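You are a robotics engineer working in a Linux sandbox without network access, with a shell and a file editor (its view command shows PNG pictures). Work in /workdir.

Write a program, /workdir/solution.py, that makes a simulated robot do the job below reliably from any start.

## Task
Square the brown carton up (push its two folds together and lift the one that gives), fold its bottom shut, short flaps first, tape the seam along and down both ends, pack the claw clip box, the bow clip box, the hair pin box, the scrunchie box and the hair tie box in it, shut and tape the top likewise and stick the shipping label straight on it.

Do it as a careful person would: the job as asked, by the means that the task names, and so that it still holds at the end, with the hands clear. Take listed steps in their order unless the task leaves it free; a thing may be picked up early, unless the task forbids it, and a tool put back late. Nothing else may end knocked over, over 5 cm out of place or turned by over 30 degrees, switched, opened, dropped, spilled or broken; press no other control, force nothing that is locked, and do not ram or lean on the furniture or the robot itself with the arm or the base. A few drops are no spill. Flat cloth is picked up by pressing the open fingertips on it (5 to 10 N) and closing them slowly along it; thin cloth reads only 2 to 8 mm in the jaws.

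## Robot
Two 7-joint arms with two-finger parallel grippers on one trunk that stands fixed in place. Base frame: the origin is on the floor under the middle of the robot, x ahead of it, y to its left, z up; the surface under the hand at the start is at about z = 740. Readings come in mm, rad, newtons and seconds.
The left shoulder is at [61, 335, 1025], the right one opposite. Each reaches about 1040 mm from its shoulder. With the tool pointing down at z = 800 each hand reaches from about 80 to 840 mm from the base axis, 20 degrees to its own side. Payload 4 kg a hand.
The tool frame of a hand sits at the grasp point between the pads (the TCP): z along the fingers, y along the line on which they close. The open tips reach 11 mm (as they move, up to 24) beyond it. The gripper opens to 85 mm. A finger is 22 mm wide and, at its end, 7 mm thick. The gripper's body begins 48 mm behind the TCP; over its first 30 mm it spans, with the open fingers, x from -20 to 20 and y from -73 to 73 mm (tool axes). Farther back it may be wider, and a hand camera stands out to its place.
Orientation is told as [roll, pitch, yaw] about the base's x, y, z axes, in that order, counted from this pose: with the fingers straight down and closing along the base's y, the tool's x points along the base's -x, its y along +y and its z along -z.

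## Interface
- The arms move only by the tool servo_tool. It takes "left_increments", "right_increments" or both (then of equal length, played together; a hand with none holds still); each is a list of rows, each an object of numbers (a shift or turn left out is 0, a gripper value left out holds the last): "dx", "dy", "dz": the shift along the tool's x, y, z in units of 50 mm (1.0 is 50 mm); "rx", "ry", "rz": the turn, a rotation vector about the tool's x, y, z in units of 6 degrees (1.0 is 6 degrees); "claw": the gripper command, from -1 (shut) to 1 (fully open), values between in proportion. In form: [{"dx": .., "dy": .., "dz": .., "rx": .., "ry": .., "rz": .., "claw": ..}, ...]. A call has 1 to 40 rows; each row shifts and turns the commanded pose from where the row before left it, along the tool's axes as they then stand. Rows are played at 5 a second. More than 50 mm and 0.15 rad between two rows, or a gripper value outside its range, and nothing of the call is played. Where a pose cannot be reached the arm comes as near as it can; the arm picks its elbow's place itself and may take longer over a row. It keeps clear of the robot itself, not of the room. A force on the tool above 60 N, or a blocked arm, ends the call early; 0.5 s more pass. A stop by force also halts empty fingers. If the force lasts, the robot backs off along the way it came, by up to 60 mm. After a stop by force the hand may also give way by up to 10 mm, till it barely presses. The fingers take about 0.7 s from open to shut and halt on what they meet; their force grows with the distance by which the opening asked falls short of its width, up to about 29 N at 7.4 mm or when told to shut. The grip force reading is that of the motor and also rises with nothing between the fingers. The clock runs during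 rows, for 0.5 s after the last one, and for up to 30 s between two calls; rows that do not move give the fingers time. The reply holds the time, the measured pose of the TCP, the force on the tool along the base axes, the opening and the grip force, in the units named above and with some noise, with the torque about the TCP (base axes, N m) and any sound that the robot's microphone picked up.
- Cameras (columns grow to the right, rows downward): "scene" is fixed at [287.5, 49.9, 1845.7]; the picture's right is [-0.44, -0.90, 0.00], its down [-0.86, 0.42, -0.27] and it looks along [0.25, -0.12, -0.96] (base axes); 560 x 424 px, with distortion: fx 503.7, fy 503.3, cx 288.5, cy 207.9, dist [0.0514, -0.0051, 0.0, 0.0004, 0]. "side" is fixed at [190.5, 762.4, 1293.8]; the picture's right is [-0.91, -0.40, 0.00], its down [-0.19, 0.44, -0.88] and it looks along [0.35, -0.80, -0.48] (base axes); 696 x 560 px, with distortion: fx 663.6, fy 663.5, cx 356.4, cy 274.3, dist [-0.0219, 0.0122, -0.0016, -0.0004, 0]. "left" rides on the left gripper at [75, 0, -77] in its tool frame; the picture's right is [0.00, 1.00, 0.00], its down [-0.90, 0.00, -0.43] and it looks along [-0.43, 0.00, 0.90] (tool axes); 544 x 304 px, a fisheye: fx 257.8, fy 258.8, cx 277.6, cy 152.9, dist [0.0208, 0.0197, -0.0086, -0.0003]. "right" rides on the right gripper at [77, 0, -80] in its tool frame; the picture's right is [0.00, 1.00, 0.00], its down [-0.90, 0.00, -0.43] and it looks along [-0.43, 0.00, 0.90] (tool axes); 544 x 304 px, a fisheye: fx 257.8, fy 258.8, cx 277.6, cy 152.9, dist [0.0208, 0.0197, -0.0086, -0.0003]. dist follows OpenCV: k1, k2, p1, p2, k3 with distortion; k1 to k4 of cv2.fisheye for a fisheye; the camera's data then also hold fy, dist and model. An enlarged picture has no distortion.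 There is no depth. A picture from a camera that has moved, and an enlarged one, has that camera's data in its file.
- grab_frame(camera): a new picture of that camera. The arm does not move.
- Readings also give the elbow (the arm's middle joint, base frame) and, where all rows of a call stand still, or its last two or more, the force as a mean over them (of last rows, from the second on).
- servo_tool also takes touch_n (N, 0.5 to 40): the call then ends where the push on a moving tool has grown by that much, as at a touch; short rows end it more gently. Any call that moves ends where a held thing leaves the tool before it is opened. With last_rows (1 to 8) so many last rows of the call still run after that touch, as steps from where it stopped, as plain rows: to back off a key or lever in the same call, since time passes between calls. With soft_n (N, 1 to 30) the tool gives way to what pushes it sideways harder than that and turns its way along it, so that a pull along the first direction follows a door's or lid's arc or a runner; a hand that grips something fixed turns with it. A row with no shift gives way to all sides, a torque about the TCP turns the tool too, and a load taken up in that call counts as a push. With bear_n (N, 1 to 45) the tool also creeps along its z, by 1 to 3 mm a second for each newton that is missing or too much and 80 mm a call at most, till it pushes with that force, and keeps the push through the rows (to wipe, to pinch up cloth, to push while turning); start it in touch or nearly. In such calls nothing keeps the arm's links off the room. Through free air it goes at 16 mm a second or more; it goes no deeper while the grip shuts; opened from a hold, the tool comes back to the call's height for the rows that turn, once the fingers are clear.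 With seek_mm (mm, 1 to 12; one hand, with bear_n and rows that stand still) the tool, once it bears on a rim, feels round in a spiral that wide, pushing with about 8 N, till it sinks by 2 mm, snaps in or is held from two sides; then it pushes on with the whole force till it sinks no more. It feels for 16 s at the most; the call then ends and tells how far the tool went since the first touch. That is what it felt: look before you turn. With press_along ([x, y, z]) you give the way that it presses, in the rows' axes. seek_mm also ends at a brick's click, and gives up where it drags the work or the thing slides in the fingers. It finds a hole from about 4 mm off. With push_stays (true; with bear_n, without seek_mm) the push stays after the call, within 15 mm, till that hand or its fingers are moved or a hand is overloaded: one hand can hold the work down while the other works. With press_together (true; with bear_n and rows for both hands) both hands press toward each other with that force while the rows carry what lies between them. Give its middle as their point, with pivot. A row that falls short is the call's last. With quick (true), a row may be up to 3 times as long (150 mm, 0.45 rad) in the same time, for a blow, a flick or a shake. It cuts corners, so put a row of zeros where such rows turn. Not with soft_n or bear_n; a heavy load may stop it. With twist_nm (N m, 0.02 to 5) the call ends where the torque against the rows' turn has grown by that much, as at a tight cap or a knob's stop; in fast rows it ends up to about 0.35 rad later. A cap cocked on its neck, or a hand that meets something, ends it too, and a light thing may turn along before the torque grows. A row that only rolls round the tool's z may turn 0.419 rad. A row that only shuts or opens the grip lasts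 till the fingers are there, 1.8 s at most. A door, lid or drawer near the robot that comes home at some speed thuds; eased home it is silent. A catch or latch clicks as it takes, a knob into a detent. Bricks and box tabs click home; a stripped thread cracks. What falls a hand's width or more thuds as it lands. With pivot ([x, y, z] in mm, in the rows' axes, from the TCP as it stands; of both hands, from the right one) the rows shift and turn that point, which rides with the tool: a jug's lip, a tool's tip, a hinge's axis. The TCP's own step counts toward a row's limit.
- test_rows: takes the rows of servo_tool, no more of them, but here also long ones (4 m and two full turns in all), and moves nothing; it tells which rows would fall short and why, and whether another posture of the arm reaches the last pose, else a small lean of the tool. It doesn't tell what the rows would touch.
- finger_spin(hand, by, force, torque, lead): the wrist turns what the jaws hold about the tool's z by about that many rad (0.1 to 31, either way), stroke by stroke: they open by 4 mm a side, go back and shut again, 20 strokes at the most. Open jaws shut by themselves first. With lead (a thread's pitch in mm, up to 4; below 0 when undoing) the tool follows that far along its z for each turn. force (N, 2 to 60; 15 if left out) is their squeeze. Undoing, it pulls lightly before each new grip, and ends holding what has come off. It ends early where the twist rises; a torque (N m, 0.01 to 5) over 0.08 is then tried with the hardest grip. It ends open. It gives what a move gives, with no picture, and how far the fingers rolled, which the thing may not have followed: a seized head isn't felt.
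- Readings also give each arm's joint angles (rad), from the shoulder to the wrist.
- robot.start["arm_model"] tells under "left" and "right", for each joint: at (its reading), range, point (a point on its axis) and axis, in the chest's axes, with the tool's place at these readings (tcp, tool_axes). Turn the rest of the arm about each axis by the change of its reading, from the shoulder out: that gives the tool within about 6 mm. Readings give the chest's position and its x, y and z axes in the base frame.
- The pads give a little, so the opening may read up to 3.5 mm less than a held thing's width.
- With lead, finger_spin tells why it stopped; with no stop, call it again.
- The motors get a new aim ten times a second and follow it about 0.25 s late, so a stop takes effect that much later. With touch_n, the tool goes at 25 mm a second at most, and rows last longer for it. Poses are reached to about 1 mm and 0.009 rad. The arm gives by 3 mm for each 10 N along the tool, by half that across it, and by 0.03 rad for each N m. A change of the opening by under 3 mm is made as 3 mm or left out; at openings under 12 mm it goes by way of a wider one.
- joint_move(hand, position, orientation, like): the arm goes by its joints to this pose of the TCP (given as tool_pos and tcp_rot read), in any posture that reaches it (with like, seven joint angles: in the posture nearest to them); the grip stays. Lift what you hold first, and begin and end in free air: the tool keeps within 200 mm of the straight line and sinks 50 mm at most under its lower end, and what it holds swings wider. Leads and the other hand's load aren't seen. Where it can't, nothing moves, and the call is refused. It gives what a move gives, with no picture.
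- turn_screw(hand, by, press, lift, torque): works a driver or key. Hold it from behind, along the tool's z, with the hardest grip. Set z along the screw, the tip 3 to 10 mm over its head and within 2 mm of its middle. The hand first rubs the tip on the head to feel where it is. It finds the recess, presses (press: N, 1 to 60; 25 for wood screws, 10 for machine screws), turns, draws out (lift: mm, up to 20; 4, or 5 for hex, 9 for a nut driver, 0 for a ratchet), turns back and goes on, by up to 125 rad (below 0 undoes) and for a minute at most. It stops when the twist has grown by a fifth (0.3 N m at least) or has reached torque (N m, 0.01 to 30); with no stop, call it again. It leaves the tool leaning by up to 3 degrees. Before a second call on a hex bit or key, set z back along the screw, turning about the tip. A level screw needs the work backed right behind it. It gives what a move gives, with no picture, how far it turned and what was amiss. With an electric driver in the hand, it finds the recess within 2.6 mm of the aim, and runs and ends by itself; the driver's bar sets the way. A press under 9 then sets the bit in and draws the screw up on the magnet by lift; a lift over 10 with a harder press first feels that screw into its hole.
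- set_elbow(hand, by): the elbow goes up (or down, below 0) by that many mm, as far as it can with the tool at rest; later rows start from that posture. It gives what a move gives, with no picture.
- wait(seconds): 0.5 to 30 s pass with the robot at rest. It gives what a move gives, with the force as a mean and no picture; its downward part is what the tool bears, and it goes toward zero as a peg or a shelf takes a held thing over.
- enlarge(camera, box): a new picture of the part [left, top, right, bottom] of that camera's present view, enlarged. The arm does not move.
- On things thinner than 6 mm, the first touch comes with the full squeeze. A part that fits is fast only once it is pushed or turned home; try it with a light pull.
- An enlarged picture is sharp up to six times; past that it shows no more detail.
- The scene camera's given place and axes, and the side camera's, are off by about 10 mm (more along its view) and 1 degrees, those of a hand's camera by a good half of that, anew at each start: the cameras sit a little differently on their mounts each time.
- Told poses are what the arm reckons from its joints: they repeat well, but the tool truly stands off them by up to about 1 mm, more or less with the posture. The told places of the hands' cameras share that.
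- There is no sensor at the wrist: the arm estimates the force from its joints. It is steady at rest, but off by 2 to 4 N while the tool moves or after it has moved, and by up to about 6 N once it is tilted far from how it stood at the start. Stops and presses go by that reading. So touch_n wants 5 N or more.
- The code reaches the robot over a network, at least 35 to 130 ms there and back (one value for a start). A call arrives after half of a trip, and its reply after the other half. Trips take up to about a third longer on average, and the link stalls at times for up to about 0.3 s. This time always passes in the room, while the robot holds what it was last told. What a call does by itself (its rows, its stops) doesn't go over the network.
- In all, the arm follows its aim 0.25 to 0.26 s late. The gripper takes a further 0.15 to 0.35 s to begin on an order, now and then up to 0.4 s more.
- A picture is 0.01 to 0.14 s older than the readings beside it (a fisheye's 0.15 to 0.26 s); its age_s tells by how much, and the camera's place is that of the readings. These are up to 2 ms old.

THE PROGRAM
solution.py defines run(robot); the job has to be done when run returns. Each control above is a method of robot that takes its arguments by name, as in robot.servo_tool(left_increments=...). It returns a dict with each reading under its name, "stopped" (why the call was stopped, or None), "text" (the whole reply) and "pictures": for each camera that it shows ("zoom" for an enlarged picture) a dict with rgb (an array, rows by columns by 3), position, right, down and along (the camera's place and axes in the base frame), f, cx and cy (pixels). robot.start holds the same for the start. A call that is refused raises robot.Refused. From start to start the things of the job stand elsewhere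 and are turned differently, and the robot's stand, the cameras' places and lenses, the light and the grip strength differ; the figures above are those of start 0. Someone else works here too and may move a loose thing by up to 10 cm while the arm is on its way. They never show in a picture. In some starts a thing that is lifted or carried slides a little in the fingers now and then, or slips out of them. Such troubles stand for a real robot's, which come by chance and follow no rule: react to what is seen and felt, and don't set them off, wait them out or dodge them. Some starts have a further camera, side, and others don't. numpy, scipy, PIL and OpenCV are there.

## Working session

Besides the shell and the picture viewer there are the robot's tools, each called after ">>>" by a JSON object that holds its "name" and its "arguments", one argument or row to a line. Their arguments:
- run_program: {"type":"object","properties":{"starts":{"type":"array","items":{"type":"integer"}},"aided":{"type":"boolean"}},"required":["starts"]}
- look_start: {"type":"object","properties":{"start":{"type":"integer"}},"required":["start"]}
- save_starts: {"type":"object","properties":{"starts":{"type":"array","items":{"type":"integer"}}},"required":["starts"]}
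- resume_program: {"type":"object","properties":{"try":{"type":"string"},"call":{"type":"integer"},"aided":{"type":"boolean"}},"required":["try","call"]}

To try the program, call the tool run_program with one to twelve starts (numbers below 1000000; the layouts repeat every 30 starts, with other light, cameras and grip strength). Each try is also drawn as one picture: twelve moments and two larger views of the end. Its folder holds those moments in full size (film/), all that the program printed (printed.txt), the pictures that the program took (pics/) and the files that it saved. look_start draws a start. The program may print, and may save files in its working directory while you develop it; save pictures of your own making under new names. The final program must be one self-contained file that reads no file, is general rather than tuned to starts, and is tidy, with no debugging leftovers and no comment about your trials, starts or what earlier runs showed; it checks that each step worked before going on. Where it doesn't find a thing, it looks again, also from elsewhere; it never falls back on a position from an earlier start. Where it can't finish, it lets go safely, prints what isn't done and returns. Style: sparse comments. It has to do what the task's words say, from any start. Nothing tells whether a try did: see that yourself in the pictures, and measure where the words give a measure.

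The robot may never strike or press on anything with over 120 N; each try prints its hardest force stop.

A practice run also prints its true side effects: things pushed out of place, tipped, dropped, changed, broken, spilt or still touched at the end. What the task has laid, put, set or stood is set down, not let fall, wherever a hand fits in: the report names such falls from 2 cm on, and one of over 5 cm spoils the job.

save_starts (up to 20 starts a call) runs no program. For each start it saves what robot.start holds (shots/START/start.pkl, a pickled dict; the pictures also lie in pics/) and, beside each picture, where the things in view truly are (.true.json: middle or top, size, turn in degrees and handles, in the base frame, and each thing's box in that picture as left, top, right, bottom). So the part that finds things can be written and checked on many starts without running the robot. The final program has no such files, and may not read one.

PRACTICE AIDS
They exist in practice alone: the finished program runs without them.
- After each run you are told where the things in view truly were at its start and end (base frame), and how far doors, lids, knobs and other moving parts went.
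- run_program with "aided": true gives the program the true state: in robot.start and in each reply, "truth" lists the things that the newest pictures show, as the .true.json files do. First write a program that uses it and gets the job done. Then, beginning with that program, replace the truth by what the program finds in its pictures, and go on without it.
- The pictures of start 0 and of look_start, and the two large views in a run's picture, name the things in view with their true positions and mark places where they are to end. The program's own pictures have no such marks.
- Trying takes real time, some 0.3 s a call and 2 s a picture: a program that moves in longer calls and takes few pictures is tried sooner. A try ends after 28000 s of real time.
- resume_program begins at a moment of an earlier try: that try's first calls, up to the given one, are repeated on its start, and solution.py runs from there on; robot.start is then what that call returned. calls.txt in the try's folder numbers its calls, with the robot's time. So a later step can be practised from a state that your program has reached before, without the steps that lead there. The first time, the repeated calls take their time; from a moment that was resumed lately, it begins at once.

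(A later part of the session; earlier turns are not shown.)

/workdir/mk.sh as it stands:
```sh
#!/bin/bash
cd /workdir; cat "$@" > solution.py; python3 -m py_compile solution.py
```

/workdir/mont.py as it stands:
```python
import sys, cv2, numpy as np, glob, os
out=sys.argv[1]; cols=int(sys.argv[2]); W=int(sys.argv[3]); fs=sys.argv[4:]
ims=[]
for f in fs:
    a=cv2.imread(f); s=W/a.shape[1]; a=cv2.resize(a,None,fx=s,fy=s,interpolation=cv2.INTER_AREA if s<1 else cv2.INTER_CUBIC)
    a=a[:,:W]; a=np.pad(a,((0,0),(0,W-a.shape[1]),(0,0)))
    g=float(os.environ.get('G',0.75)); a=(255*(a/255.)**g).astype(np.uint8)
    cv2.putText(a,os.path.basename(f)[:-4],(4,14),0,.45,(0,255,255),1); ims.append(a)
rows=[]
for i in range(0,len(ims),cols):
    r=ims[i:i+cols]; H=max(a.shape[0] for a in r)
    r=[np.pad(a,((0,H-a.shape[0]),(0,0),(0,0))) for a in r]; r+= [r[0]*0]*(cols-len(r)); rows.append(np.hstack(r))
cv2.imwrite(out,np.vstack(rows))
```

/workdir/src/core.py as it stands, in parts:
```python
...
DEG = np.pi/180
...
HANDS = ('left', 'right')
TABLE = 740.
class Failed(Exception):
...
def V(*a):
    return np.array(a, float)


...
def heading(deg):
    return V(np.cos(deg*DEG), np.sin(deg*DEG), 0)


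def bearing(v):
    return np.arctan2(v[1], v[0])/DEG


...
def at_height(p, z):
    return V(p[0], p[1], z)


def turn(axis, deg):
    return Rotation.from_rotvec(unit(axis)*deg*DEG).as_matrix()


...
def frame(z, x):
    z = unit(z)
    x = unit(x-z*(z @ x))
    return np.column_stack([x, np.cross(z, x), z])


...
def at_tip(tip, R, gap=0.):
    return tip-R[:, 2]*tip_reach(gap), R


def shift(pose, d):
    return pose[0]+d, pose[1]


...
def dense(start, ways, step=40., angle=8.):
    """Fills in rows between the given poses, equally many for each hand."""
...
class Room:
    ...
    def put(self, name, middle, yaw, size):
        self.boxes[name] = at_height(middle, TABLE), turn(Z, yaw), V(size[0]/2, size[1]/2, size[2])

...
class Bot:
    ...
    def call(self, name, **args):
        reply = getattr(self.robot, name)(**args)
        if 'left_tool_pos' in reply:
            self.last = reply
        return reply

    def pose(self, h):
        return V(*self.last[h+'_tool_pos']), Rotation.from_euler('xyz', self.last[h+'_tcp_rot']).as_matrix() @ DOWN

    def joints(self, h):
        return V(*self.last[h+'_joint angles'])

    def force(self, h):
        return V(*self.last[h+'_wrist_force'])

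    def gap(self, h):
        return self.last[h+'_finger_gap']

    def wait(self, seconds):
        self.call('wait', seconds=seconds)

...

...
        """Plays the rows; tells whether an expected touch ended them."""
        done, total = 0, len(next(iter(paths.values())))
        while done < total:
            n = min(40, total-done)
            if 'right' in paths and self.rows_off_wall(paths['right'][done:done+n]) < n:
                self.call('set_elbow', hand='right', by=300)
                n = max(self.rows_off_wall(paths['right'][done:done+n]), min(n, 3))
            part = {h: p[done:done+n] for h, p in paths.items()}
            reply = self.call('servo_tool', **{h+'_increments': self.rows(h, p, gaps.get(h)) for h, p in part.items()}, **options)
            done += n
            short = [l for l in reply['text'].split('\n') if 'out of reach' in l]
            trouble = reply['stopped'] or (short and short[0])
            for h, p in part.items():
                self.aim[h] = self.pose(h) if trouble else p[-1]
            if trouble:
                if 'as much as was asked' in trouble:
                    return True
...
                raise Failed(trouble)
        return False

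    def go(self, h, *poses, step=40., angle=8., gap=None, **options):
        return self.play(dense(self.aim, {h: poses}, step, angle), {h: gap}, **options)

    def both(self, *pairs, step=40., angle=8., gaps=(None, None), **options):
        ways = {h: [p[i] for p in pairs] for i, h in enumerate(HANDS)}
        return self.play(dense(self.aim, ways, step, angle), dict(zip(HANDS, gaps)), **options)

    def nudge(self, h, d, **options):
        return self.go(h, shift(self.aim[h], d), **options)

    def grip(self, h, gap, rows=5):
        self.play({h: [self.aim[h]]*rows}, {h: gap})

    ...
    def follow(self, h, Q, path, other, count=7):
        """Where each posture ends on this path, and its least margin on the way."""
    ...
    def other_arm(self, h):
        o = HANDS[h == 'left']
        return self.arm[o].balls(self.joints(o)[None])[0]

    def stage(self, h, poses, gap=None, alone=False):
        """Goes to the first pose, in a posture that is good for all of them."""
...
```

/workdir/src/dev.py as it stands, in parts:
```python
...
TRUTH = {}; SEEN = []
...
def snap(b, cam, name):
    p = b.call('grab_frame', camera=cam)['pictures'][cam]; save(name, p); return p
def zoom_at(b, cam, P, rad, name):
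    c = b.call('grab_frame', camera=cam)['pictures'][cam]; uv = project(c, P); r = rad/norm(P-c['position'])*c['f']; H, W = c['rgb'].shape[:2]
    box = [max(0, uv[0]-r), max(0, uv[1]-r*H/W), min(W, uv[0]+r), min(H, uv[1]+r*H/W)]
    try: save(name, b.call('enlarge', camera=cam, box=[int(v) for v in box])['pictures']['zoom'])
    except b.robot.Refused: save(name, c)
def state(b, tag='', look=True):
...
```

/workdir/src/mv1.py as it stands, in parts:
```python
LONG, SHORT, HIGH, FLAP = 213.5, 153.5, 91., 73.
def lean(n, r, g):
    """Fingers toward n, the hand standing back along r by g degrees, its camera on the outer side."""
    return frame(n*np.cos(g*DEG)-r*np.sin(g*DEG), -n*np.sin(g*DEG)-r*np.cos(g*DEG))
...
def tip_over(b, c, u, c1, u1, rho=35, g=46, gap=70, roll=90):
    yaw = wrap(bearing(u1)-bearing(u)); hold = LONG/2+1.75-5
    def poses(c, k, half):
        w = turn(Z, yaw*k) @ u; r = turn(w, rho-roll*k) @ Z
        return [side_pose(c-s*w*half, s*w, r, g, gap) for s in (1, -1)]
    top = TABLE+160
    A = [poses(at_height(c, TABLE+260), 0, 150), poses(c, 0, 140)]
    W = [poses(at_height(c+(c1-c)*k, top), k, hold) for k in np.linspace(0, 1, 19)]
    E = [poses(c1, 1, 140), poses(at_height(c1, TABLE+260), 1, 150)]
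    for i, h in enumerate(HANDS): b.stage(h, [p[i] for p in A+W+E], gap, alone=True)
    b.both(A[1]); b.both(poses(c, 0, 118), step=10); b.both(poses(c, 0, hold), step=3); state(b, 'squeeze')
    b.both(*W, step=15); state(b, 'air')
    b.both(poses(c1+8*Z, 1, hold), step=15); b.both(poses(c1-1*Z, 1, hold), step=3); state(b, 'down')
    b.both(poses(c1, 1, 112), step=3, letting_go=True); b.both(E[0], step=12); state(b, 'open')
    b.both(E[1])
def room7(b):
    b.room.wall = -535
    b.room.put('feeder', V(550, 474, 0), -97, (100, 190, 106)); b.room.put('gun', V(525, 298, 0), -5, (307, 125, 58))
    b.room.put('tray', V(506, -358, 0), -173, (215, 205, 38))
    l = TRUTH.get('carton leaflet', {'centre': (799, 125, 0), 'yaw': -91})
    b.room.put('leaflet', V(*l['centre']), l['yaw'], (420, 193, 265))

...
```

```bash
cd /workdir
python3 - <<'E'
s=open('src/core.py').read()
s=s.replace("def play(self, paths, gaps, **options):","def play(self, paths, gaps, letting_go=False, **options):")
s=s.replace("""                    return True
                raise Failed(trouble)
""","""                    return True
                if letting_go and 'left the tool' in trouble:
                    rest = dense(self.aim, {h: p[-1:] for h, p in paths.items()}, 4)
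                    return self.play(rest, gaps, True)
                raise Failed(trouble)
""")
open('src/core.py','w').write(s)
s=open('src/mv1.py').read()
s=s.replace("b.both(poses(c1, 1, 112), step=3)","b.both(poses(c1, 1, 112), step=3, letting_go=True)")
s+='''
def touching(point, normal, R, gap=0.):
    """The pose in which the fingertips just meet a face."""
    return at_tip(point+normal*(10*abs(R[:, 0] @ normal)+(gap/2+6)*abs(R[:, 1] @ normal)), R, gap)
def flap_pose(hinge, n, angle, R, s=55, off=2.):
    f = Z*np.cos(angle*DEG)+n*np.sin(angle*DEG); o = Z*np.sin(angle*DEG)-n*np.cos(angle*DEG)
    return touching(hinge+s*f+off*o, o, R)
def carton_truth():
    t = TRUTH['brown carton inside']; return at_height(t['top'], TABLE), heading(TRUTH['brown carton']['yaw'])
'''
s=s.replace("{'centre': (790, 60, 0), 'yaw': -90}); print(l)","{'centre': (799, 125, 0), 'yaw': -91})")
open('src/mv1.py','w').write(s)
E
cat > exp/e8.py <<'E'
def run(robot):
    b = Bot(robot); state(b); room7(b)
    c, u = carton_truth()
    b.both((shift(b.aim['left'], -35*u), shift(b.aim['right'], 35*u)), step=8, letting_go=True)
    b.both((shift(b.aim['left'], 140*Z), shift(b.aim['right'], 140*Z))); state(b)
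    c, u = carton_truth(); b.room.put('carton', c, bearing(u), (220, 160, 245))
    def pair(a, lift=0): return [shift(flap_pose(at_height(c, 904)-s*u*LONG/2, s*u, a, lean(s*u, Z, 72)), lift*Z) for s in (1, -1)]
    for i, h in enumerate(HANDS): b.stage(h, [p[i] for p in (pair(-25, 90), pair(-25), pair(60), pair(130))], 0, alone=True)
    b.both(pair(-25))
    a0 = -25
    for a in (30, 60, 90, 100, 110, 120, 130, 140):
        b.both(*[pair(x) for x in np.arange(a0+5, a+1, 5)]); state(b, 'a%d' % a); a0 = a
        if max(b.force(h)[2] for h in HANDS) > 12: break
    snap(b, 'side', 'side')
    b.both(*[pair(x) for x in np.arange(a0, 29, -10)]); state(b, 'back')
    b.both(*[pair(x) for x in np.arange(30, a0+1, 10)]); b.wait(15); state(b, 'held')
    b.both(*[pair(x) for x in np.arange(a0, 29, -10)]); state(b, 'back')
    b.both(pair(30, 100)); state(b, 'end');  [snap(b, k, k) for k in ('scene', 'left', 'right')]
E
./mk.sh src/core.py src/cam.py src/dev.py src/mv1.py exp/e8.py; tail -2 runs/018_start7/calls.txt
```

```text
90 186.9 s grab_frame
91 188.0 s servo_tool
```

>>> {"name": "resume_program", "arguments": {
  "try": "018_start7",
  "call": 91,
  "aided": true
}}

```text
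start 7: the program ran to its end; ended at 236 s after 36 calls; force stops 0; side effects: none; picture: runs/019_start7/film.png
truly, at the start (base frame, mm): brown carton middle [469.0, 49.0, 742.0], turned -96.0 degrees; claw clip box middle [562.0, -418.0, 761.0], turned -171.0 degrees; brown carton inside top [430.0, 54.0, 818.0], turned -96.0 degrees; bow clip box middle [464.0, -428.0, 757.0], turned -176.0 degrees; hair pin box middle [557.0, -350.0, 754.0], turned -175.0 degrees; scrunchie box middle [446.0, -326.0, 761.0], turned -169.0 degrees; hair tie box middle [548.0, -287.0, 758.0], turned -172.0 degrees; shipping label middle [531.0, 478.0, 815.0], turned -97.0 degrees; white order tray middle [506.0, -358.0, 747.0], turned -173.0 degrees; brown carton left wall middle [472.0, 79.0, 748.0], turned to 2.0 degrees (shut 90.0, open 0.0); brown carton left bottom flap middle [393.0, 88.0, 748.0], turned to 0.0 degrees (shut 90.0, open 0.0); brown carton front bottom flap middle [386.0, 59.0, 742.0], turned to 0.0 degrees (shut 90.0, open 0.0); brown carton left top flap middle [552.0, 70.0, 748.0], turned to 0.0 degrees (shut 90.0, open 0.0); brown carton front top flap middle [552.0, 40.0, 742.0], turned to 0.0 degrees (shut 90.0, open 0.0); brown carton back wall middle [452.0, -100.0, 751.0], turned to 178.0 degrees (shut 90.0, open 0.0); brown carton back bottom flap middle [369.0, -90.0, 751.0], turned to 0.0 degrees (shut 90.0, open 0.0)
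truly, at the end (base frame, mm): brown carton middle [404.0, 21.0, 861.0], turned -89.0 degrees; claw clip box middle [562.0, -418.0, 761.0], turned -171.0 degrees; brown carton inside top [481.0, 21.0, 901.0], turned -89.0 degrees; bow clip box middle [464.0, -428.0, 757.0], turned -176.0 degrees; hair pin box middle [557.0, -350.0, 754.0], turned -175.0 degrees; scrunchie box middle [446.0, -326.0, 761.0], turned -169.0 degrees; hair tie box middle [548.0, -287.0, 758.0], turned -172.0 degrees; shipping label middle [531.0, 478.0, 815.0], turned -97.0 degrees; brown carton right bottom flap middle [483.0, -50.0, 909.0], turned to 82.0 degrees (shut 90.0, open 0.0); brown carton left bottom flap middle [479.0, 88.0, 907.0], turned to 84.4 degrees (shut 90.0, open 0.0); brown carton back bottom flap middle [558.0, 18.0, 945.0], turned to -0.3 degrees (shut 90.0, open 0.0); brown carton front bottom flap middle [404.0, 21.0, 945.0], turned to 0.0 degrees (shut 90.0, open 0.0); brown carton left wall middle [480.0, 126.0, 861.0], turned to 88.3 degrees (shut 90.0, open 0.0); brown carton right wall middle [482.0, -88.0, 861.0], turned to 88.3 degrees (shut 90.0, open 0.0); brown carton back wall middle [558.0, 18.0, 861.0], turned to 91.7 degrees (shut 90.0, open 0.0); brown carton left top flap middle [480.0, 126.0, 782.0], turned to -0.0 degrees (shut 90.0, open 0.0)
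truly, parts that move: brown carton left wall turns from 90 (shut) to 0 (open) degrees: 2 at the start, 2 to 90 on the way, 88.3 at the end; brown carton left bottom flap turns from 90 (shut) to 0 (open) degrees: 0 at the start, -1.2 to 139.4 on the way, 84.4 at the end; brown carton front bottom flap turns from 90 (shut) to 0 (open) degrees: 0 at the start, 0 to 0 on the way, 0 at the end; brown carton left top flap turns from 90 (shut) to 0 (open) degrees: 0 at the start, 0 to 0 on the way, -0 at the end; brown carton front top flap turns from 90 (shut) to 0 (open) degrees: 0 at the start, 0 to 0 on the way, 0 at the end; brown carton back wall turns from 90 (shut) to 0 (open) degrees: 178 at the start, 90.1 to 178 on the way, 91.7 at the end; brown carton back bottom flap turns from 90 (shut) to 0 (open) degrees: 0 at the start, -0.3 to 0 on the way, -0.3 at the end; brown carton right wall turns from 90 (shut) to 0 (open) degrees: 88.1 at the start, 88.1 to 89.9 on the way, 88.3 at the end
 t=188 l[-1,-1,2] r[3,-2,-1] bw=90 lbf=-1 lw=90 rbf=-1 rw=90 | c[404,21,861] y-90 t90
 t=191 l[1,0,1] r[3,0,-2] bw=90 lbf=-1 lw=90 rbf=-1 rw=90 | c[404,21,861] y-90 t90
    stage left margin 2 [0.06, 0.29, -0.12, 1.51, -0.28, 1.3, -1.67]
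    stage right margin 2 [0.26, 0.31, 0.01, 1.48, -0.32, 1.28, -1.73]
a30 t=200 l[0,5,0] r[1,-7,1] bw=91 lbf=27 lw=89 rbf=30 rw=89 | c[404,20,862] y-90 t90
a60 t=202 l[-1,4,2] r[1,-6,3] bw=91 lbf=56 lw=89 rbf=58 rw=89 | c[405,20,861] y-90 t90
a90 t=204 l[1,3,3] r[1,-5,6] bw=91 lbf=84 lw=89 rbf=86 rw=89 | c[404,20,861] y-90 t90
a100 t=205 l[0,1,5] r[2,-4,6] bw=91 lbf=96 lw=89 rbf=95 rw=89 | c[405,20,861] y-90 t90
a110 t=206 l[3,1,6] r[1,-2,7] bw=91 lbf=106 lw=89 rbf=104 rw=89 | c[404,20,861] y-90 t90
a120 t=207 l[0,0,4] r[1,-1,5] bw=91 lbf=116 lw=89 rbf=114 rw=89 | c[405,20,861] y-90 t90
a130 t=208 l[0,-2,5] r[1,-2,6] bw=91 lbf=127 lw=89 rbf=124 rw=89 | c[405,20,861] y-90 t90
a140 t=209 l[-1,-2,4] r[1,0,4] bw=91 lbf=137 lw=89 rbf=134 rw=89 | c[404,20,861] y-90 t90
back t=212 l[1,-3,-1] r[0,0,-1] bw=91 lbf=72 lw=89 rbf=70 rw=89 | c[404,20,861] y-90 t90
held t=231 l[0,-1,3] r[0,-1,6] bw=92 lbf=139 lw=88 rbf=136 rw=88 | c[404,21,861] y-90 t90
back t=234 l[-1,-2,1] r[0,0,-1] bw=92 lbf=84 lw=88 rbf=82 rw=88 | c[404,21,861] y-89 t90
end t=236 l[0,0,0] r[0,-2,0] bw=92 lbf=84 lw=88 rbf=82 rw=88 | c[404,21,861] y-89 t90
```

```bash
cd /workdir
python3 - <<'E'
s=open('src/mv1.py').read()
s=s.replace("    top = TABLE+160\n","    top = TABLE+160 if roll else c[2]+15\n").replace("at_height(c, TABLE+260), 0, 150)","at_height(c, TABLE+270), 0, 150)").replace("at_height(c1, TABLE+260)","at_height(c1, TABLE+270)")
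s+='''
def fold_long(b, c, t, top, along=30):
    """top: height of the shut flaps' upper face"""
    g = np.cross(Z, t); RL = lean(-g, Z, 48); RR = lean(-t, Z, 65); m = at_height(c+along*t, top-2)
    def pair(a, lift=0):
        L = flap_pose(m+g*SHORT/2, -g, a, RL, s=np.interp(a, (30, 80), (55, 42)))
        f = Z*np.cos(a*DEG)+g*np.sin(a*DEG); o = Z*np.sin(a*DEG)-g*np.cos(a*DEG)
        R = touching(m-g*SHORT/2+55*f+2*o+Z*4*np.sin(a*DEG)*0, o, RR, 0)
        return [shift(L, lift*Z), shift(R, lift*Z)]
    hold = at_tip(m+2*Z+t*5+4.2*Z, RR, 30)
    for i, h in enumerate(HANDS): b.stage(h, [p[i] for p in (pair(-25, 110), pair(-25), pair(45), pair(90))], 0, alone=True)
    b.both(pair(-25))
    b.both(*[pair(a) for a in np.arange(-20, 46, 5)]); state(b, 'long45')
    b.both(*[pair(a) for a in np.arange(50, 81, 5)]); state(b, 'long80')
    b.go('left', pair(88)[0], pair(98)[0], step=4); state(b, 'L down')
    b.go('right', shift(hold, 3*Z), step=4, gap=30); state(b, 'cross')
    b.go('right', shift(hold, -8*Z), step=3); state(b, 'press')
    b.nudge('left', 20*Z+10*g, step=6); b.nudge('left', 100*Z+60*g); state(b, 'alone')
'''
open('src/mv1.py','w').write(s)
E
cat > exp/e9.py <<'E'
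def run(robot):
    b = Bot(robot); state(b); room7(b)
    c, u = carton_truth(); b.room.put('carton', c, bearing(u), (220, 160, 240))
    tip_over(b, at_height(c, 861), u, V(500, -20, 861), heading(-135), rho=0, g=60, roll=0)
    state(b); c, u = carton_truth(); b.room.put('carton', c, bearing(u), (220, 160, 240))
    fold_long(b, c, -u, 910)
    [snap(b, k, k) for k in ('scene', 'side', 'left', 'right')]
    for n in TRUTH:
        if 'flap' in n and n in SEEN: print(n[13:], *[TRUTH[n].get(k, '') for k in ('centre', 'pivot', 'now')])
E
./mk.sh src/core.py src/cam.py src/dev.py src/mv1.py exp/e9.py; tail -1 runs/019_start7/calls.txt
```

```text
127 236.0 s grab_frame
```

>>> {"name": "resume_program", "arguments": {
  "try": "019_start7",
  "call": 127,
  "aided": true
}}

```text
start 7: the program crashed; ended at 265 s after 20 calls; force stops 0; side effects: none; picture: runs/020_start7/film.png
truly, at the start (base frame, mm): brown carton middle [469.0, 49.0, 742.0], turned -96.0 degrees; claw clip box middle [562.0, -418.0, 761.0], turned -171.0 degrees; brown carton inside top [430.0, 54.0, 818.0], turned -96.0 degrees; bow clip box middle [464.0, -428.0, 757.0], turned -176.0 degrees; hair pin box middle [557.0, -350.0, 754.0], turned -175.0 degrees; scrunchie box middle [446.0, -326.0, 761.0], turned -169.0 degrees; hair tie box middle [548.0, -287.0, 758.0], turned -172.0 degrees; shipping label middle [531.0, 478.0, 815.0], turned -97.0 degrees; white order tray middle [506.0, -358.0, 747.0], turned -173.0 degrees; brown carton left wall middle [472.0, 79.0, 748.0], turned to 2.0 degrees (shut 90.0, open 0.0); brown carton left bottom flap middle [393.0, 88.0, 748.0], turned to 0.0 degrees (shut 90.0, open 0.0); brown carton front bottom flap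 middle [386.0, 59.0, 742.0], turned to 0.0 degrees (shut 90.0, open 0.0); brown carton left top flap middle [552.0, 70.0, 748.0], turned to 0.0 degrees (shut 90.0, open 0.0); brown carton front top flap middle [552.0, 40.0, 742.0], turned to 0.0 degrees (shut 90.0, open 0.0); brown carton back wall middle [452.0, -100.0, 751.0], turned to 178.0 degrees (shut 90.0, open 0.0); brown carton back bottom flap middle [369.0, -90.0, 751.0], turned to 0.0 degrees (shut 90.0, open 0.0)
truly, at the end (base frame, mm): brown carton middle [446.0, 35.0, 861.0], turned -135.0 degrees; claw clip box middle [562.0, -418.0, 761.0], turned -171.0 degrees; brown carton inside top [500.0, -19.0, 901.0], turned -135.0 degrees; bow clip box middle [464.0, -428.0, 757.0], turned -176.0 degrees; hair pin box middle [557.0, -350.0, 754.0], turned -175.0 degrees; scrunchie box middle [446.0, -326.0, 761.0], turned -169.0 degrees; hair tie box middle [548.0, -287.0, 758.0], turned -172.0 degrees; shipping label middle [531.0, 478.0, 815.0], turned -97.0 degrees; brown carton back bottom flap middle [555.0, -74.0, 945.0], turned to -0.3 degrees (shut 90.0, open 0.0); brown carton front bottom flap middle [446.0, 35.0, 945.0], turned to 0.0 degrees (shut 90.0, open 0.0); brown carton right bottom flap middle [451.0, -68.0, 909.0], turned to 81.8 degrees (shut 90.0, open 0.0); brown carton left bottom flap middle [549.0, 29.0, 907.0], turned to 84.3 degrees (shut 90.0, open 0.0); brown carton back wall middle [555.0, -73.0, 861.0], turned to 89.7 degrees (shut 90.0, open 0.0); brown carton right wall middle [424.0, -95.0, 861.0], turned to 90.3 degrees (shut 90.0, open 0.0); brown carton left wall middle [576.0, 56.0, 861.0], turned to 90.3 degrees (shut 90.0, open 0.0); brown carton back top flap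 middle [554.0, -73.0, 778.0], turned to 1.2 degrees (shut 90.0, open 0.0)
truly, parts that move: brown carton left wall turns from 90 (shut) to 0 (open) degrees: 2 at the start, 2 to 91.2 on the way, 90.3 at the end; brown carton left bottom flap turns from 90 (shut) to 0 (open) degrees: 0 at the start, -1.2 to 139.4 on the way, 84.3 at the end; brown carton front bottom flap turns from 90 (shut) to 0 (open) degrees: 0 at the start, 0 to 0 on the way, 0 at the end; brown carton left top flap turns from 90 (shut) to 0 (open) degrees: 0 at the start, 0 to 0 on the way, -0 at the end; brown carton front top flap turns from 90 (shut) to 0 (open) degrees: 0 at the start, 0 to 0 on the way, 0 at the end; brown carton back wall turns from 90 (shut) to 0 (open) degrees: 178 at the start, 88.8 to 178 on the way, 89.7 at the end; brown carton back bottom flap turns from 90 (shut) to 0 (open) degrees: 0 at the start, -0.3 to 0 on the way, -0.3 at the end; brown carton right wall turns from 90 (shut) to 0 (open) degrees: 89.6 at the start, 88.3 to 91.2 on the way, 90.3 at the end
 t=236 l[0,0,0] r[0,-2,0] bw=92 lbf=84 lw=88 rbf=82 rw=88 | c[404,21,861] y-89 t90
    stage left margin -6 [-0.12, 0.32, -0.12, 1.7, -0.53, 1.17, -1.35]
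    joint_move right t=240 [-0.17, 0.37, -0.32, 1.65, -0.45, 1.12, -1.48]
    stage right margin 21 [-0.16, 0.37, -0.32, 1.66, -0.45, 1.12, -1.49]
squeeze t=245 l[-1,9,2] r[0,-11,2] bw=90 lbf=84 lw=90 rbf=82 rw=90 | c[406,20,861] y-89 t90
air t=250 l[6,8,1] r[-5,-7,0] bw=89 lbf=84 lw=91 rbf=82 rw=91 | c[445,36,876] y-135 t91
down t=253 l[7,7,2] r[-6,-6,0] bw=89 lbf=84 lw=91 rbf=82 rw=91 | c[446,36,862] y-135 t90
open t=255 l[-1,-1,0] r[0,0,0] bw=90 lbf=84 lw=90 rbf=82 rw=90 | c[446,35,861] y-135 t90
 t=257 l[0,2,1] r[0,-1,0] bw=90 lbf=84 lw=90 rbf=82 rw=90 | c[446,35,861] y-135 t90
Traceback (most recent call last):
  File "solution.py", line 438, in run
    fold_long(b, c, -u, 910)
    ~~~~~~~~~^^^^^^^^^^^^^^^
  File "solution.py", line 425, in fold_long
    for i, h in enumerate(HANDS): b.stage(h, [p[i] for p in (pair(-25, 110), pair(-25), pair(45), pair(90))], 0, alone=True)
                                  ~~~~~~~^^^^^^^^^^^^^^^^^^^^^^^^^^^^^^^^^^^^^^^^^^^^^^^^^^^^^^^^^^^^^^^^^^^^^^^^^^^^^^^^^^^
  File "solution.py", line 357, in _dev_stage
    m = _stage(self, h, poses, *a, **k)
  File "solution.py", line 296, in stage
    self.go(h, poses[0], gap=gap)
    ~~~~~~~^^^^^^^^^^^^^^^^^^^^^^
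  File "solution.py", line 231, in go
    return self.play(dense(self.aim, {h: poses}, step, angle), {h: gap}, **options)
           ~~~~~~~~~^^^^^^^^^^^^^^^^^^^^^^^^^^^^^^^^^^^^^^^^^^^^^^^^^^^^^^^^^^^^^^^
  File "solution.py", line 227, in play
    raise Failed(trouble)
<run_path>.Failed: right hand out of reach, approached as far as the arm can: row 16 (row 16: joint 6 at its end (1 is at the shoulder); short by 4.0 mm and 0.07 rad)
```

```bash
cd /workdir && sed -i 's/RR = lean(-t, Z, 65)/RR = lean(-t, Z, 90)/; s/hold = at_tip(m+2\*Z+t\*5+4.2\*Z, RR, 30)/hold = at_tip(m+2*Z, RR, 30)/' src/mv1.py && cat > exp/e9.py <<'E'
def run(robot):
    b = Bot(robot); state(b); room7(b)
    c, u = carton_truth(); b.room.put('carton', c, bearing(u), (220, 160, 240))
    fold_long(b, c, -u, 910)
    [snap(b, k, k) for k in ('scene', 'side', 'left', 'right')]
    for n in TRUTH:
        if 'flap' in n and n in SEEN: print(n[13:], *[TRUTH[n].get(k, '') for k in ('centre', 'pivot', 'now')])
E
./mk.sh src/core.py src/cam.py src/dev.py src/mv1.py exp/e9.py; tail -5 runs/020_start7/calls.txt
```

```text
143 255.2 s grab_frame
144 257.1 s servo_tool
145 257.2 s grab_frame
146 260.5 s servo_tool
147 264.6 s servo_tool
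```

>>> {"name": "resume_program", "arguments": {
  "try": "020_start7",
  "call": 145,
  "aided": true
}}

```text
start 7: the program ran to its end; ended at 283 s after 21 calls; force stops 0; side effects: ct carton back bottom is still touched; ct carton front bottom is still touched; picture: runs/021_start7/film.png
truly, at the start (base frame, mm): brown carton middle [469.0, 49.0, 742.0], turned -96.0 degrees; claw clip box middle [562.0, -418.0, 761.0], turned -171.0 degrees; brown carton inside top [430.0, 54.0, 818.0], turned -96.0 degrees; bow clip box middle [464.0, -428.0, 757.0], turned -176.0 degrees; hair pin box middle [557.0, -350.0, 754.0], turned -175.0 degrees; scrunchie box middle [446.0, -326.0, 761.0], turned -169.0 degrees; hair tie box middle [548.0, -287.0, 758.0], turned -172.0 degrees; shipping label middle [531.0, 478.0, 815.0], turned -97.0 degrees; white order tray middle [506.0, -358.0, 747.0], turned -173.0 degrees; brown carton left wall middle [472.0, 79.0, 748.0], turned to 2.0 degrees (shut 90.0, open 0.0); brown carton left bottom flap middle [393.0, 88.0, 748.0], turned to 0.0 degrees (shut 90.0, open 0.0); brown carton front bottom flap middle [386.0, 59.0, 742.0], turned to 0.0 degrees (shut 90.0, open 0.0); brown carton left top flap middle [552.0, 70.0, 748.0], turned to 0.0 degrees (shut 90.0, open 0.0); brown carton front top flap middle [552.0, 40.0, 742.0], turned to 0.0 degrees (shut 90.0, open 0.0); brown carton back wall middle [452.0, -100.0, 751.0], turned to 178.0 degrees (shut 90.0, open 0.0); brown carton back bottom flap middle [369.0, -90.0, 751.0], turned to 0.0 degrees (shut 90.0, open 0.0)
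truly, at the end (base frame, mm): brown carton middle [441.0, 40.0, 861.0], turned -136.0 degrees; claw clip box middle [562.0, -418.0, 761.0], turned -171.0 degrees; brown carton inside top [495.0, -15.0, 901.0], turned -136.0 degrees; bow clip box middle [464.0, -428.0, 757.0], turned -176.0 degrees; hair pin box middle [557.0, -350.0, 754.0], turned -175.0 degrees; scrunchie box middle [446.0, -326.0, 761.0], turned -169.0 degrees; hair tie box middle [548.0, -287.0, 758.0], turned -172.0 degrees; shipping label middle [531.0, 478.0, 815.0], turned -97.0 degrees; brown carton left bottom flap middle [545.0, 34.0, 903.0], turned to 89.7 degrees (shut 90.0, open 0.0); brown carton back bottom flap middle [523.0, -42.0, 907.0], turned to 90.0 degrees (shut 90.0, open 0.0); brown carton front bottom flap middle [468.0, 13.0, 907.0], turned to 89.7 degrees (shut 90.0, open 0.0); brown carton left wall middle [572.0, 60.0, 861.0], turned to 90.2 degrees (shut 90.0, open 0.0); brown carton right bottom flap middle [446.0, -62.0, 903.0], turned to 89.7 degrees (shut 90.0, open 0.0); brown carton back wall middle [550.0, -69.0, 861.0], turned to 89.8 degrees (shut 90.0, open 0.0); brown carton right wall middle [419.0, -89.0, 861.0], turned to 90.2 degrees (shut 90.0, open 0.0); brown carton left top flap middle [572.0, 60.0, 781.0], turned to -0.0 degrees (shut 90.0, open 0.0)
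truly, parts that move: brown carton left wall turns from 90 (shut) to 0 (open) degrees: 2 at the start, 2 to 91.2 on the way, 90.2 at the end; brown carton left bottom flap turns from 90 (shut) to 0 (open) degrees: 0 at the start, 0 to 90 on the way, 89.7 at the end; brown carton front bottom flap turns from 90 (shut) to 0 (open) degrees: 0 at the start, 0 to 90.3 on the way, 89.7 at the end; brown carton left top flap turns from 90 (shut) to 0 (open) degrees: 0 at the start, 0 to 0 on the way, -0 at the end; brown carton front top flap turns from 90 (shut) to 0 (open) degrees: 0 at the start, 0 to 6.1 on the way, 6.1 at the end; brown carton back wall turns from 90 (shut) to 0 (open) degrees: 178 at the start, 88.8 to 178 on the way, 89.8 at the end; brown carton back bottom flap turns from 90 (shut) to 0 (open) degrees: 0 at the start, -0.3 to 90 on the way, 90 at the end; brown carton right bottom flap turns from 90 (shut) to 0 (open) degrees: 82 at the start, 81.8 to 90 on the way, 89.7 at the end
 t=257 l[1,0,1] r[0,-1,0] bw=90 lbf=84 lw=90 rbf=82 rw=90 | c[446,35,861] y-135 t90
long45 t=271 l[-21,18,23] r[19,-23,10] bbf=25 bw=90 fbf=29 lbf=84 lw=90 rbf=83 rw=90 | c[449,33,861] y-136 t90
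long80 t=273 l[1,0,9] r[-1,-5,7] bbf=72 bw=90 fbf=73 ftf=5 lbf=89 lw=90 rbf=89 rw=90 | c[443,39,861] y-136 t90
L down t=274 l[1,-2,6] r[-1,-5,7] bbf=72 bw=90 fbf=90 ftf=5 lbf=90 lw=90 rbf=90 rw=90 | c[443,39,861] y-136 t90
cross t=277 l[-2,0,8] r[3,-5,5] bbf=81 bw=90 fbf=90 ftf=6 lbf=90 lw=90 rbf=90 rw=90 | c[442,40,861] y-136 t90
press t=279 l[-2,0,7] r[1,-4,8] bbf=90 bw=90 fbf=90 ftf=6 lbf=90 lw=90 rbf=90 rw=90 | c[442,40,861] y-136 t90
alone t=283 l[0,-3,0] r[1,-3,8] bbf=90 bw=90 fbf=90 lbf=90 lw=90 rbf=90 rw=90 | c[441,40,861] y-136 t90
right bottom flap [446.0, -62.0, 903.0] [419.0, -89.0, 903.0] 89.7
left bottom flap [545.0, 34.0, 903.0] [572.0, 60.0, 903.0] 89.7
front bottom flap [468.0, 13.0, 907.0] [441.0, 40.0, 907.0] 89.7
back bottom flap [523.0, -42.0, 907.0] [550.0, -69.0, 907.0] 90.0
left top flap [572.0, 60.0, 781.0] [572.0, 60.0, 820.0] -0.0
```

```bash
cd /workdir
cat >> src/mv1.py <<'E'
SLANT = 20
def gun_pose(roller, G):
    gx, gy, gz = G.T; s = SLANT*DEG
    return roller+G @ V(-184.5, 30, 3), frame(gx*np.sin(s)-gz*np.cos(s), gx)
def gun_axes(t, lam):
    gz = np.cross(Z, t); gx = -(Z*np.cos(lam*DEG)+t*np.sin(lam*DEG)); return np.column_stack([gx, np.cross(gz, gx), gz])
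def roller_now(b):
    p, R = b.pose('left'); p0, R0 = gun_pose(V(0, 0, 0), np.eye(3)); return p-R @ R0.T @ p0
def take_gun(b, roller, yaw):
    P = gun_pose(roller, turn(Z, yaw))
    b.stage('left', [shift(P, 220*Z), P], 55)
    b.go('left', shift(P, 40*Z)); b.go('left', P, step=12); b.grip('left', 0)
    b.nudge('left', 20*Z, step=4); b.nudge('left', 200*Z, step=20)
E
cat > exp/e10.py <<'E'
def run(robot):
    b = Bot(robot); state(b); room7(b); b.aim['right'] = shift(b.aim['right'], -4*Z)
    c, u = carton_truth(); b.room.put('carton', c, bearing(u), (220, 160, 170)); t = -u
    take_gun(b, V(431, 289, 769)+turn(Z, -4.7) @ V(234.5, -30, 0), -4.7)
    snap(b, 'left', 'l0'); state(b); print(TRUTH['blue tape gun']); b.wait(20); snap(b, 'left', 'l1'); state(b); print(TRUTH['blue tape gun'])
    P = lambda a, z, lam: gun_pose(at_height(c, 909+z)+t*a, gun_axes(t, lam))
    way = [P(-170, 40, 0), P(-150, -45, 0), P(-118, -45, 0), P(-118, 10, 0), P(0, 13, 5), P(105, 13, 35), P(118, -10, 55), P(118, -50, 60), P(150, -50, 25)]
    print(b.follow('left', b.joints('left')[None], dense(b.aim, {'left': way})['left'], b.other_arm('left')+1e4))
    b.go('left', way[0], step=25, angle=5); state(b); print(TRUTH['blue tape gun'])
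    b.go('left', way[1]); state(b); [snap(b, k, k) for k in ('scene', 'side', 'left', 'right')]
E
./mk.sh src/core.py src/cam.py src/dev.py src/mv1.py exp/e10.py; tail -1 runs/021_start7/calls.txt
```

```text
166 283.2 s grab_frame
```

>>> {"name": "resume_program", "arguments": {
  "try": "021_start7",
  "call": 166,
  "aided": true
}}

```text
start 7: the program ran to its end; ended at 331 s after 20 calls; force stops 0; side effects: ct carton back bottom is still touched; ct carton front bottom is still touched; ct gun is still touched; picture: runs/022_start7/film.png
truly, at the start (base frame, mm): brown carton middle [469.0, 49.0, 742.0], turned -96.0 degrees; claw clip box middle [562.0, -418.0, 761.0], turned -171.0 degrees; brown carton inside top [430.0, 54.0, 818.0], turned -96.0 degrees; bow clip box middle [464.0, -428.0, 757.0], turned -176.0 degrees; hair pin box middle [557.0, -350.0, 754.0], turned -175.0 degrees; scrunchie box middle [446.0, -326.0, 761.0], turned -169.0 degrees; hair tie box middle [548.0, -287.0, 758.0], turned -172.0 degrees; shipping label middle [531.0, 478.0, 815.0], turned -97.0 degrees; white order tray middle [506.0, -358.0, 747.0], turned -173.0 degrees; brown carton left wall middle [472.0, 79.0, 748.0], turned to 2.0 degrees (shut 90.0, open 0.0); brown carton left bottom flap middle [393.0, 88.0, 748.0], turned to 0.0 degrees (shut 90.0, open 0.0); brown carton front bottom flap middle [386.0, 59.0, 742.0], turned to 0.0 degrees (shut 90.0, open 0.0); brown carton left top flap middle [552.0, 70.0, 748.0], turned to 0.0 degrees (shut 90.0, open 0.0); brown carton front top flap middle [552.0, 40.0, 742.0], turned to 0.0 degrees (shut 90.0, open 0.0); brown carton back wall middle [452.0, -100.0, 751.0], turned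 to 178.0 degrees (shut 90.0, open 0.0); brown carton back bottom flap middle [369.0, -90.0, 751.0], turned to 0.0 degrees (shut 90.0, open 0.0)
truly, at the end (base frame, mm): brown carton middle [441.0, 40.0, 861.0], turned -136.0 degrees; claw clip box middle [562.0, -418.0, 761.0], turned -171.0 degrees; brown carton inside top [495.0, -14.0, 901.0], turned -136.0 degrees; bow clip box middle [464.0, -428.0, 757.0], turned -176.0 degrees; hair pin box middle [557.0, -350.0, 754.0], turned -175.0 degrees; scrunchie box middle [446.0, -326.0, 761.0], turned -169.0 degrees; hair tie box middle [548.0, -287.0, 758.0], turned -172.0 degrees; shipping label middle [531.0, 478.0, 815.0], turned -97.0 degrees; brown carton left bottom flap middle [545.0, 34.0, 903.0], turned to 89.7 degrees (shut 90.0, open 0.0); brown carton back bottom flap middle [523.0, -42.0, 907.0], turned to 90.0 degrees (shut 90.0, open 0.0); brown carton front bottom flap middle [468.0, 13.0, 907.0], turned to 89.8 degrees (shut 90.0, open 0.0); blue tape gun middle [353.0, -153.0, 1001.0], turned -56.0 degrees; brown carton left wall middle [572.0, 60.0, 861.0], turned to 90.2 degrees (shut 90.0, open 0.0); brown carton right bottom flap middle [446.0, -62.0, 903.0], turned to 89.7 degrees (shut 90.0, open 0.0); brown carton back wall middle [550.0, -69.0, 861.0], turned to 89.8 degrees (shut 90.0, open 0.0); brown carton right wall middle [419.0, -89.0, 861.0], turned to 90.2 degrees (shut 90.0, open 0.0)
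truly, parts that move: brown carton left wall turns from 90 (shut) to 0 (open) degrees: 2 at the start, 2 to 90.3 on the way, 90.2 at the end; brown carton left bottom flap turns from 90 (shut) to 0 (open) degrees: 0 at the start, 0 to 90 on the way, 89.7 at the end; brown carton front bottom flap turns from 90 (shut) to 0 (open) degrees: 0 at the start, 0 to 90.3 on the way, 89.8 at the end; brown carton left top flap turns from 90 (shut) to 0 (open) degrees: 0 at the start, 0 to 0 on the way, -0 at the end; brown carton front top flap turns from 90 (shut) to 0 (open) degrees: 0 at the start, 0 to 6.1 on the way, 6.1 at the end; brown carton back wall turns from 90 (shut) to 0 (open) degrees: 178 at the start, 89.7 to 178 on the way, 89.8 at the end; brown carton back bottom flap turns from 90 (shut) to 0 (open) degrees: 0 at the start, -0.3 to 90 on the way, 90 at the end; brown carton right bottom flap turns from 90 (shut) to 0 (open) degrees: 81.8 at the start, 81.8 to 90 on the way, 89.7 at the end
 t=283 l[1,-2,1] r[1,-3,8] bbf=90 bw=90 fbf=90 lbf=90 lw=90 rbf=90 rw=90 | c[441,40,861] y-136 t90
 t=298 l[0,2,-3] r[1,-3,8] bbf=90 bw=90 fbf=90 lbf=90 lw=90 rbf=90 rw=90 | c[441,40,861] y-136 t90
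{'name': 'blue tape gun', 'centre': [529.0, 298.0, 978.0], 'size': [307.0, 125.0, 58.0], 'yaw': -5.0, 'tilt': 18, 'foot_top_z': [903.0, 1052.0], 'handles': [[438.0, 289.0, 1006.0]]}
 t=319 l[0,0,-2] r[1,-3,8] bbf=90 bw=90 fbf=90 lbf=90 lw=90 rbf=90 rw=90 | c[441,40,861] y-135 t90
{'name': 'blue tape gun', 'centre': [530.0, 298.0, 978.0], 'size': [307.0, 125.0, 58.0], 'yaw': -5.0, 'tilt': 18, 'foot_top_z': [903.0, 1053.0], 'handles': [[439.0, 289.0, 1007.0]]}
(array([[ 0.4,  0.6,  0.7,  2. , -1.9,  1.4, -1.3]]), array([-23243.2]))
 t=328 l[-2,-3,-3] r[2,-4,7] bbf=90 bw=90 fbf=90 lbf=90 lw=90 rbf=90 rw=90 | c[441,40,861] y-136 t90
{'name': 'blue tape gun', 'centre': [339.0, -167.0, 1086.0], 'size': [307.0, 125.0, 58.0], 'yaw': -53.0, 'tilt': 94, 'foot_top_z': [930.0, 1241.0], 'handles': [[347.0, -149.0, 1179.0]]}
 t=330 l[-1,-2,-2] r[2,-4,7] bbf=90 bw=90 fbf=90 lbf=90 lw=90 rbf=90 rw=90 | c[441,40,861] y-136 t90
```

```bash
cd /workdir/runs/022* && tail -1 calls.txt && python3 ../../mont.py ../../tmp/m.png 3 520 l0.png l1.png left.png right.png scene.png side.png
```

```text
186 330.6 s grab_frame
```

View /workdir/tmp/m.png

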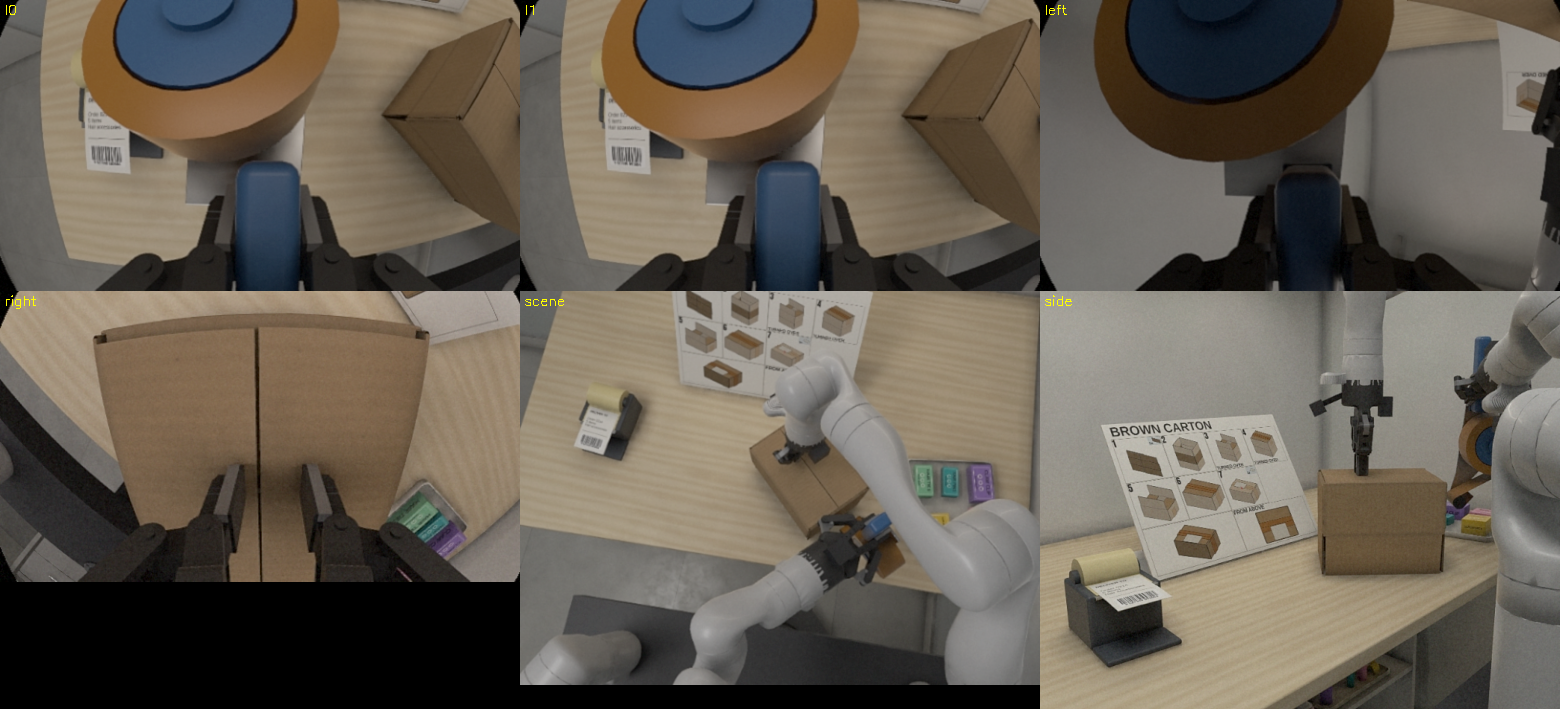

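```bash
cd /workdir && cat > exp/e11.py <<'E'
def run(robot):
    b = Bot(robot); state(b); room7(b)
    c, u = carton_truth(); t = -u; g = np.cross(Z, t)
    P = lambda a, z, lam: gun_pose(at_height(c, 909+z)+t*a+5*g, gun_axes(t, lam))
    def st(tag):
        b.call('grab_frame', camera='scene'); G = TRUTH['blue tape gun']; h = V(*G['handles'][0])-c; m = V(*G['centre'])-c; k = at_height(TRUTH['brown carton inside']['top'], TABLE)-c
        A = np.array([t, g, Z])
        print(tag, 'FL', A @ b.force('left'), 'T', np.round(A @ b.last['left_ft_torque'], 2).tolist(), 'FR', A @ b.force('right'), 'gap', b.gap('left'), 'h', A @ h, 'm', A @ m, 'tilt', G['tilt'], 'car', (A @ k)[:2], [l for l in b.last['text'].split('\n') if 'sound' in l])
    for a in (-130, -122, -116, -110, -104):
        b.go('left', P(a, -45, 0), step=3); st(a)
    zoom_at(b, 'side', at_height(c, 870)-108*t, 90, 'z0')
    for z in (-30, -15, 0):
        b.go('left', P(-106, z, 0), step=3); st(z)
    b.go('left', P(-104, 8, 0), P(-95, 8, 0), step=3); st('top')
    zoom_at(b, 'side', at_height(c, 890)-108*t, 90, 'z1')
    for a in (-80, -65):
        b.go('left', P(a, 7, 0), step=3); st(a)
    zoom_at(b, 'side', at_height(c, 900)-90*t, 90, 'z2'); zoom_at(b, 'scene', at_height(c, 900)-90*t, 110, 'z3')
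E
./mk.sh src/core.py src/cam.py src/dev.py src/mv1.py exp/e11.py
```

```text
(no output)
```

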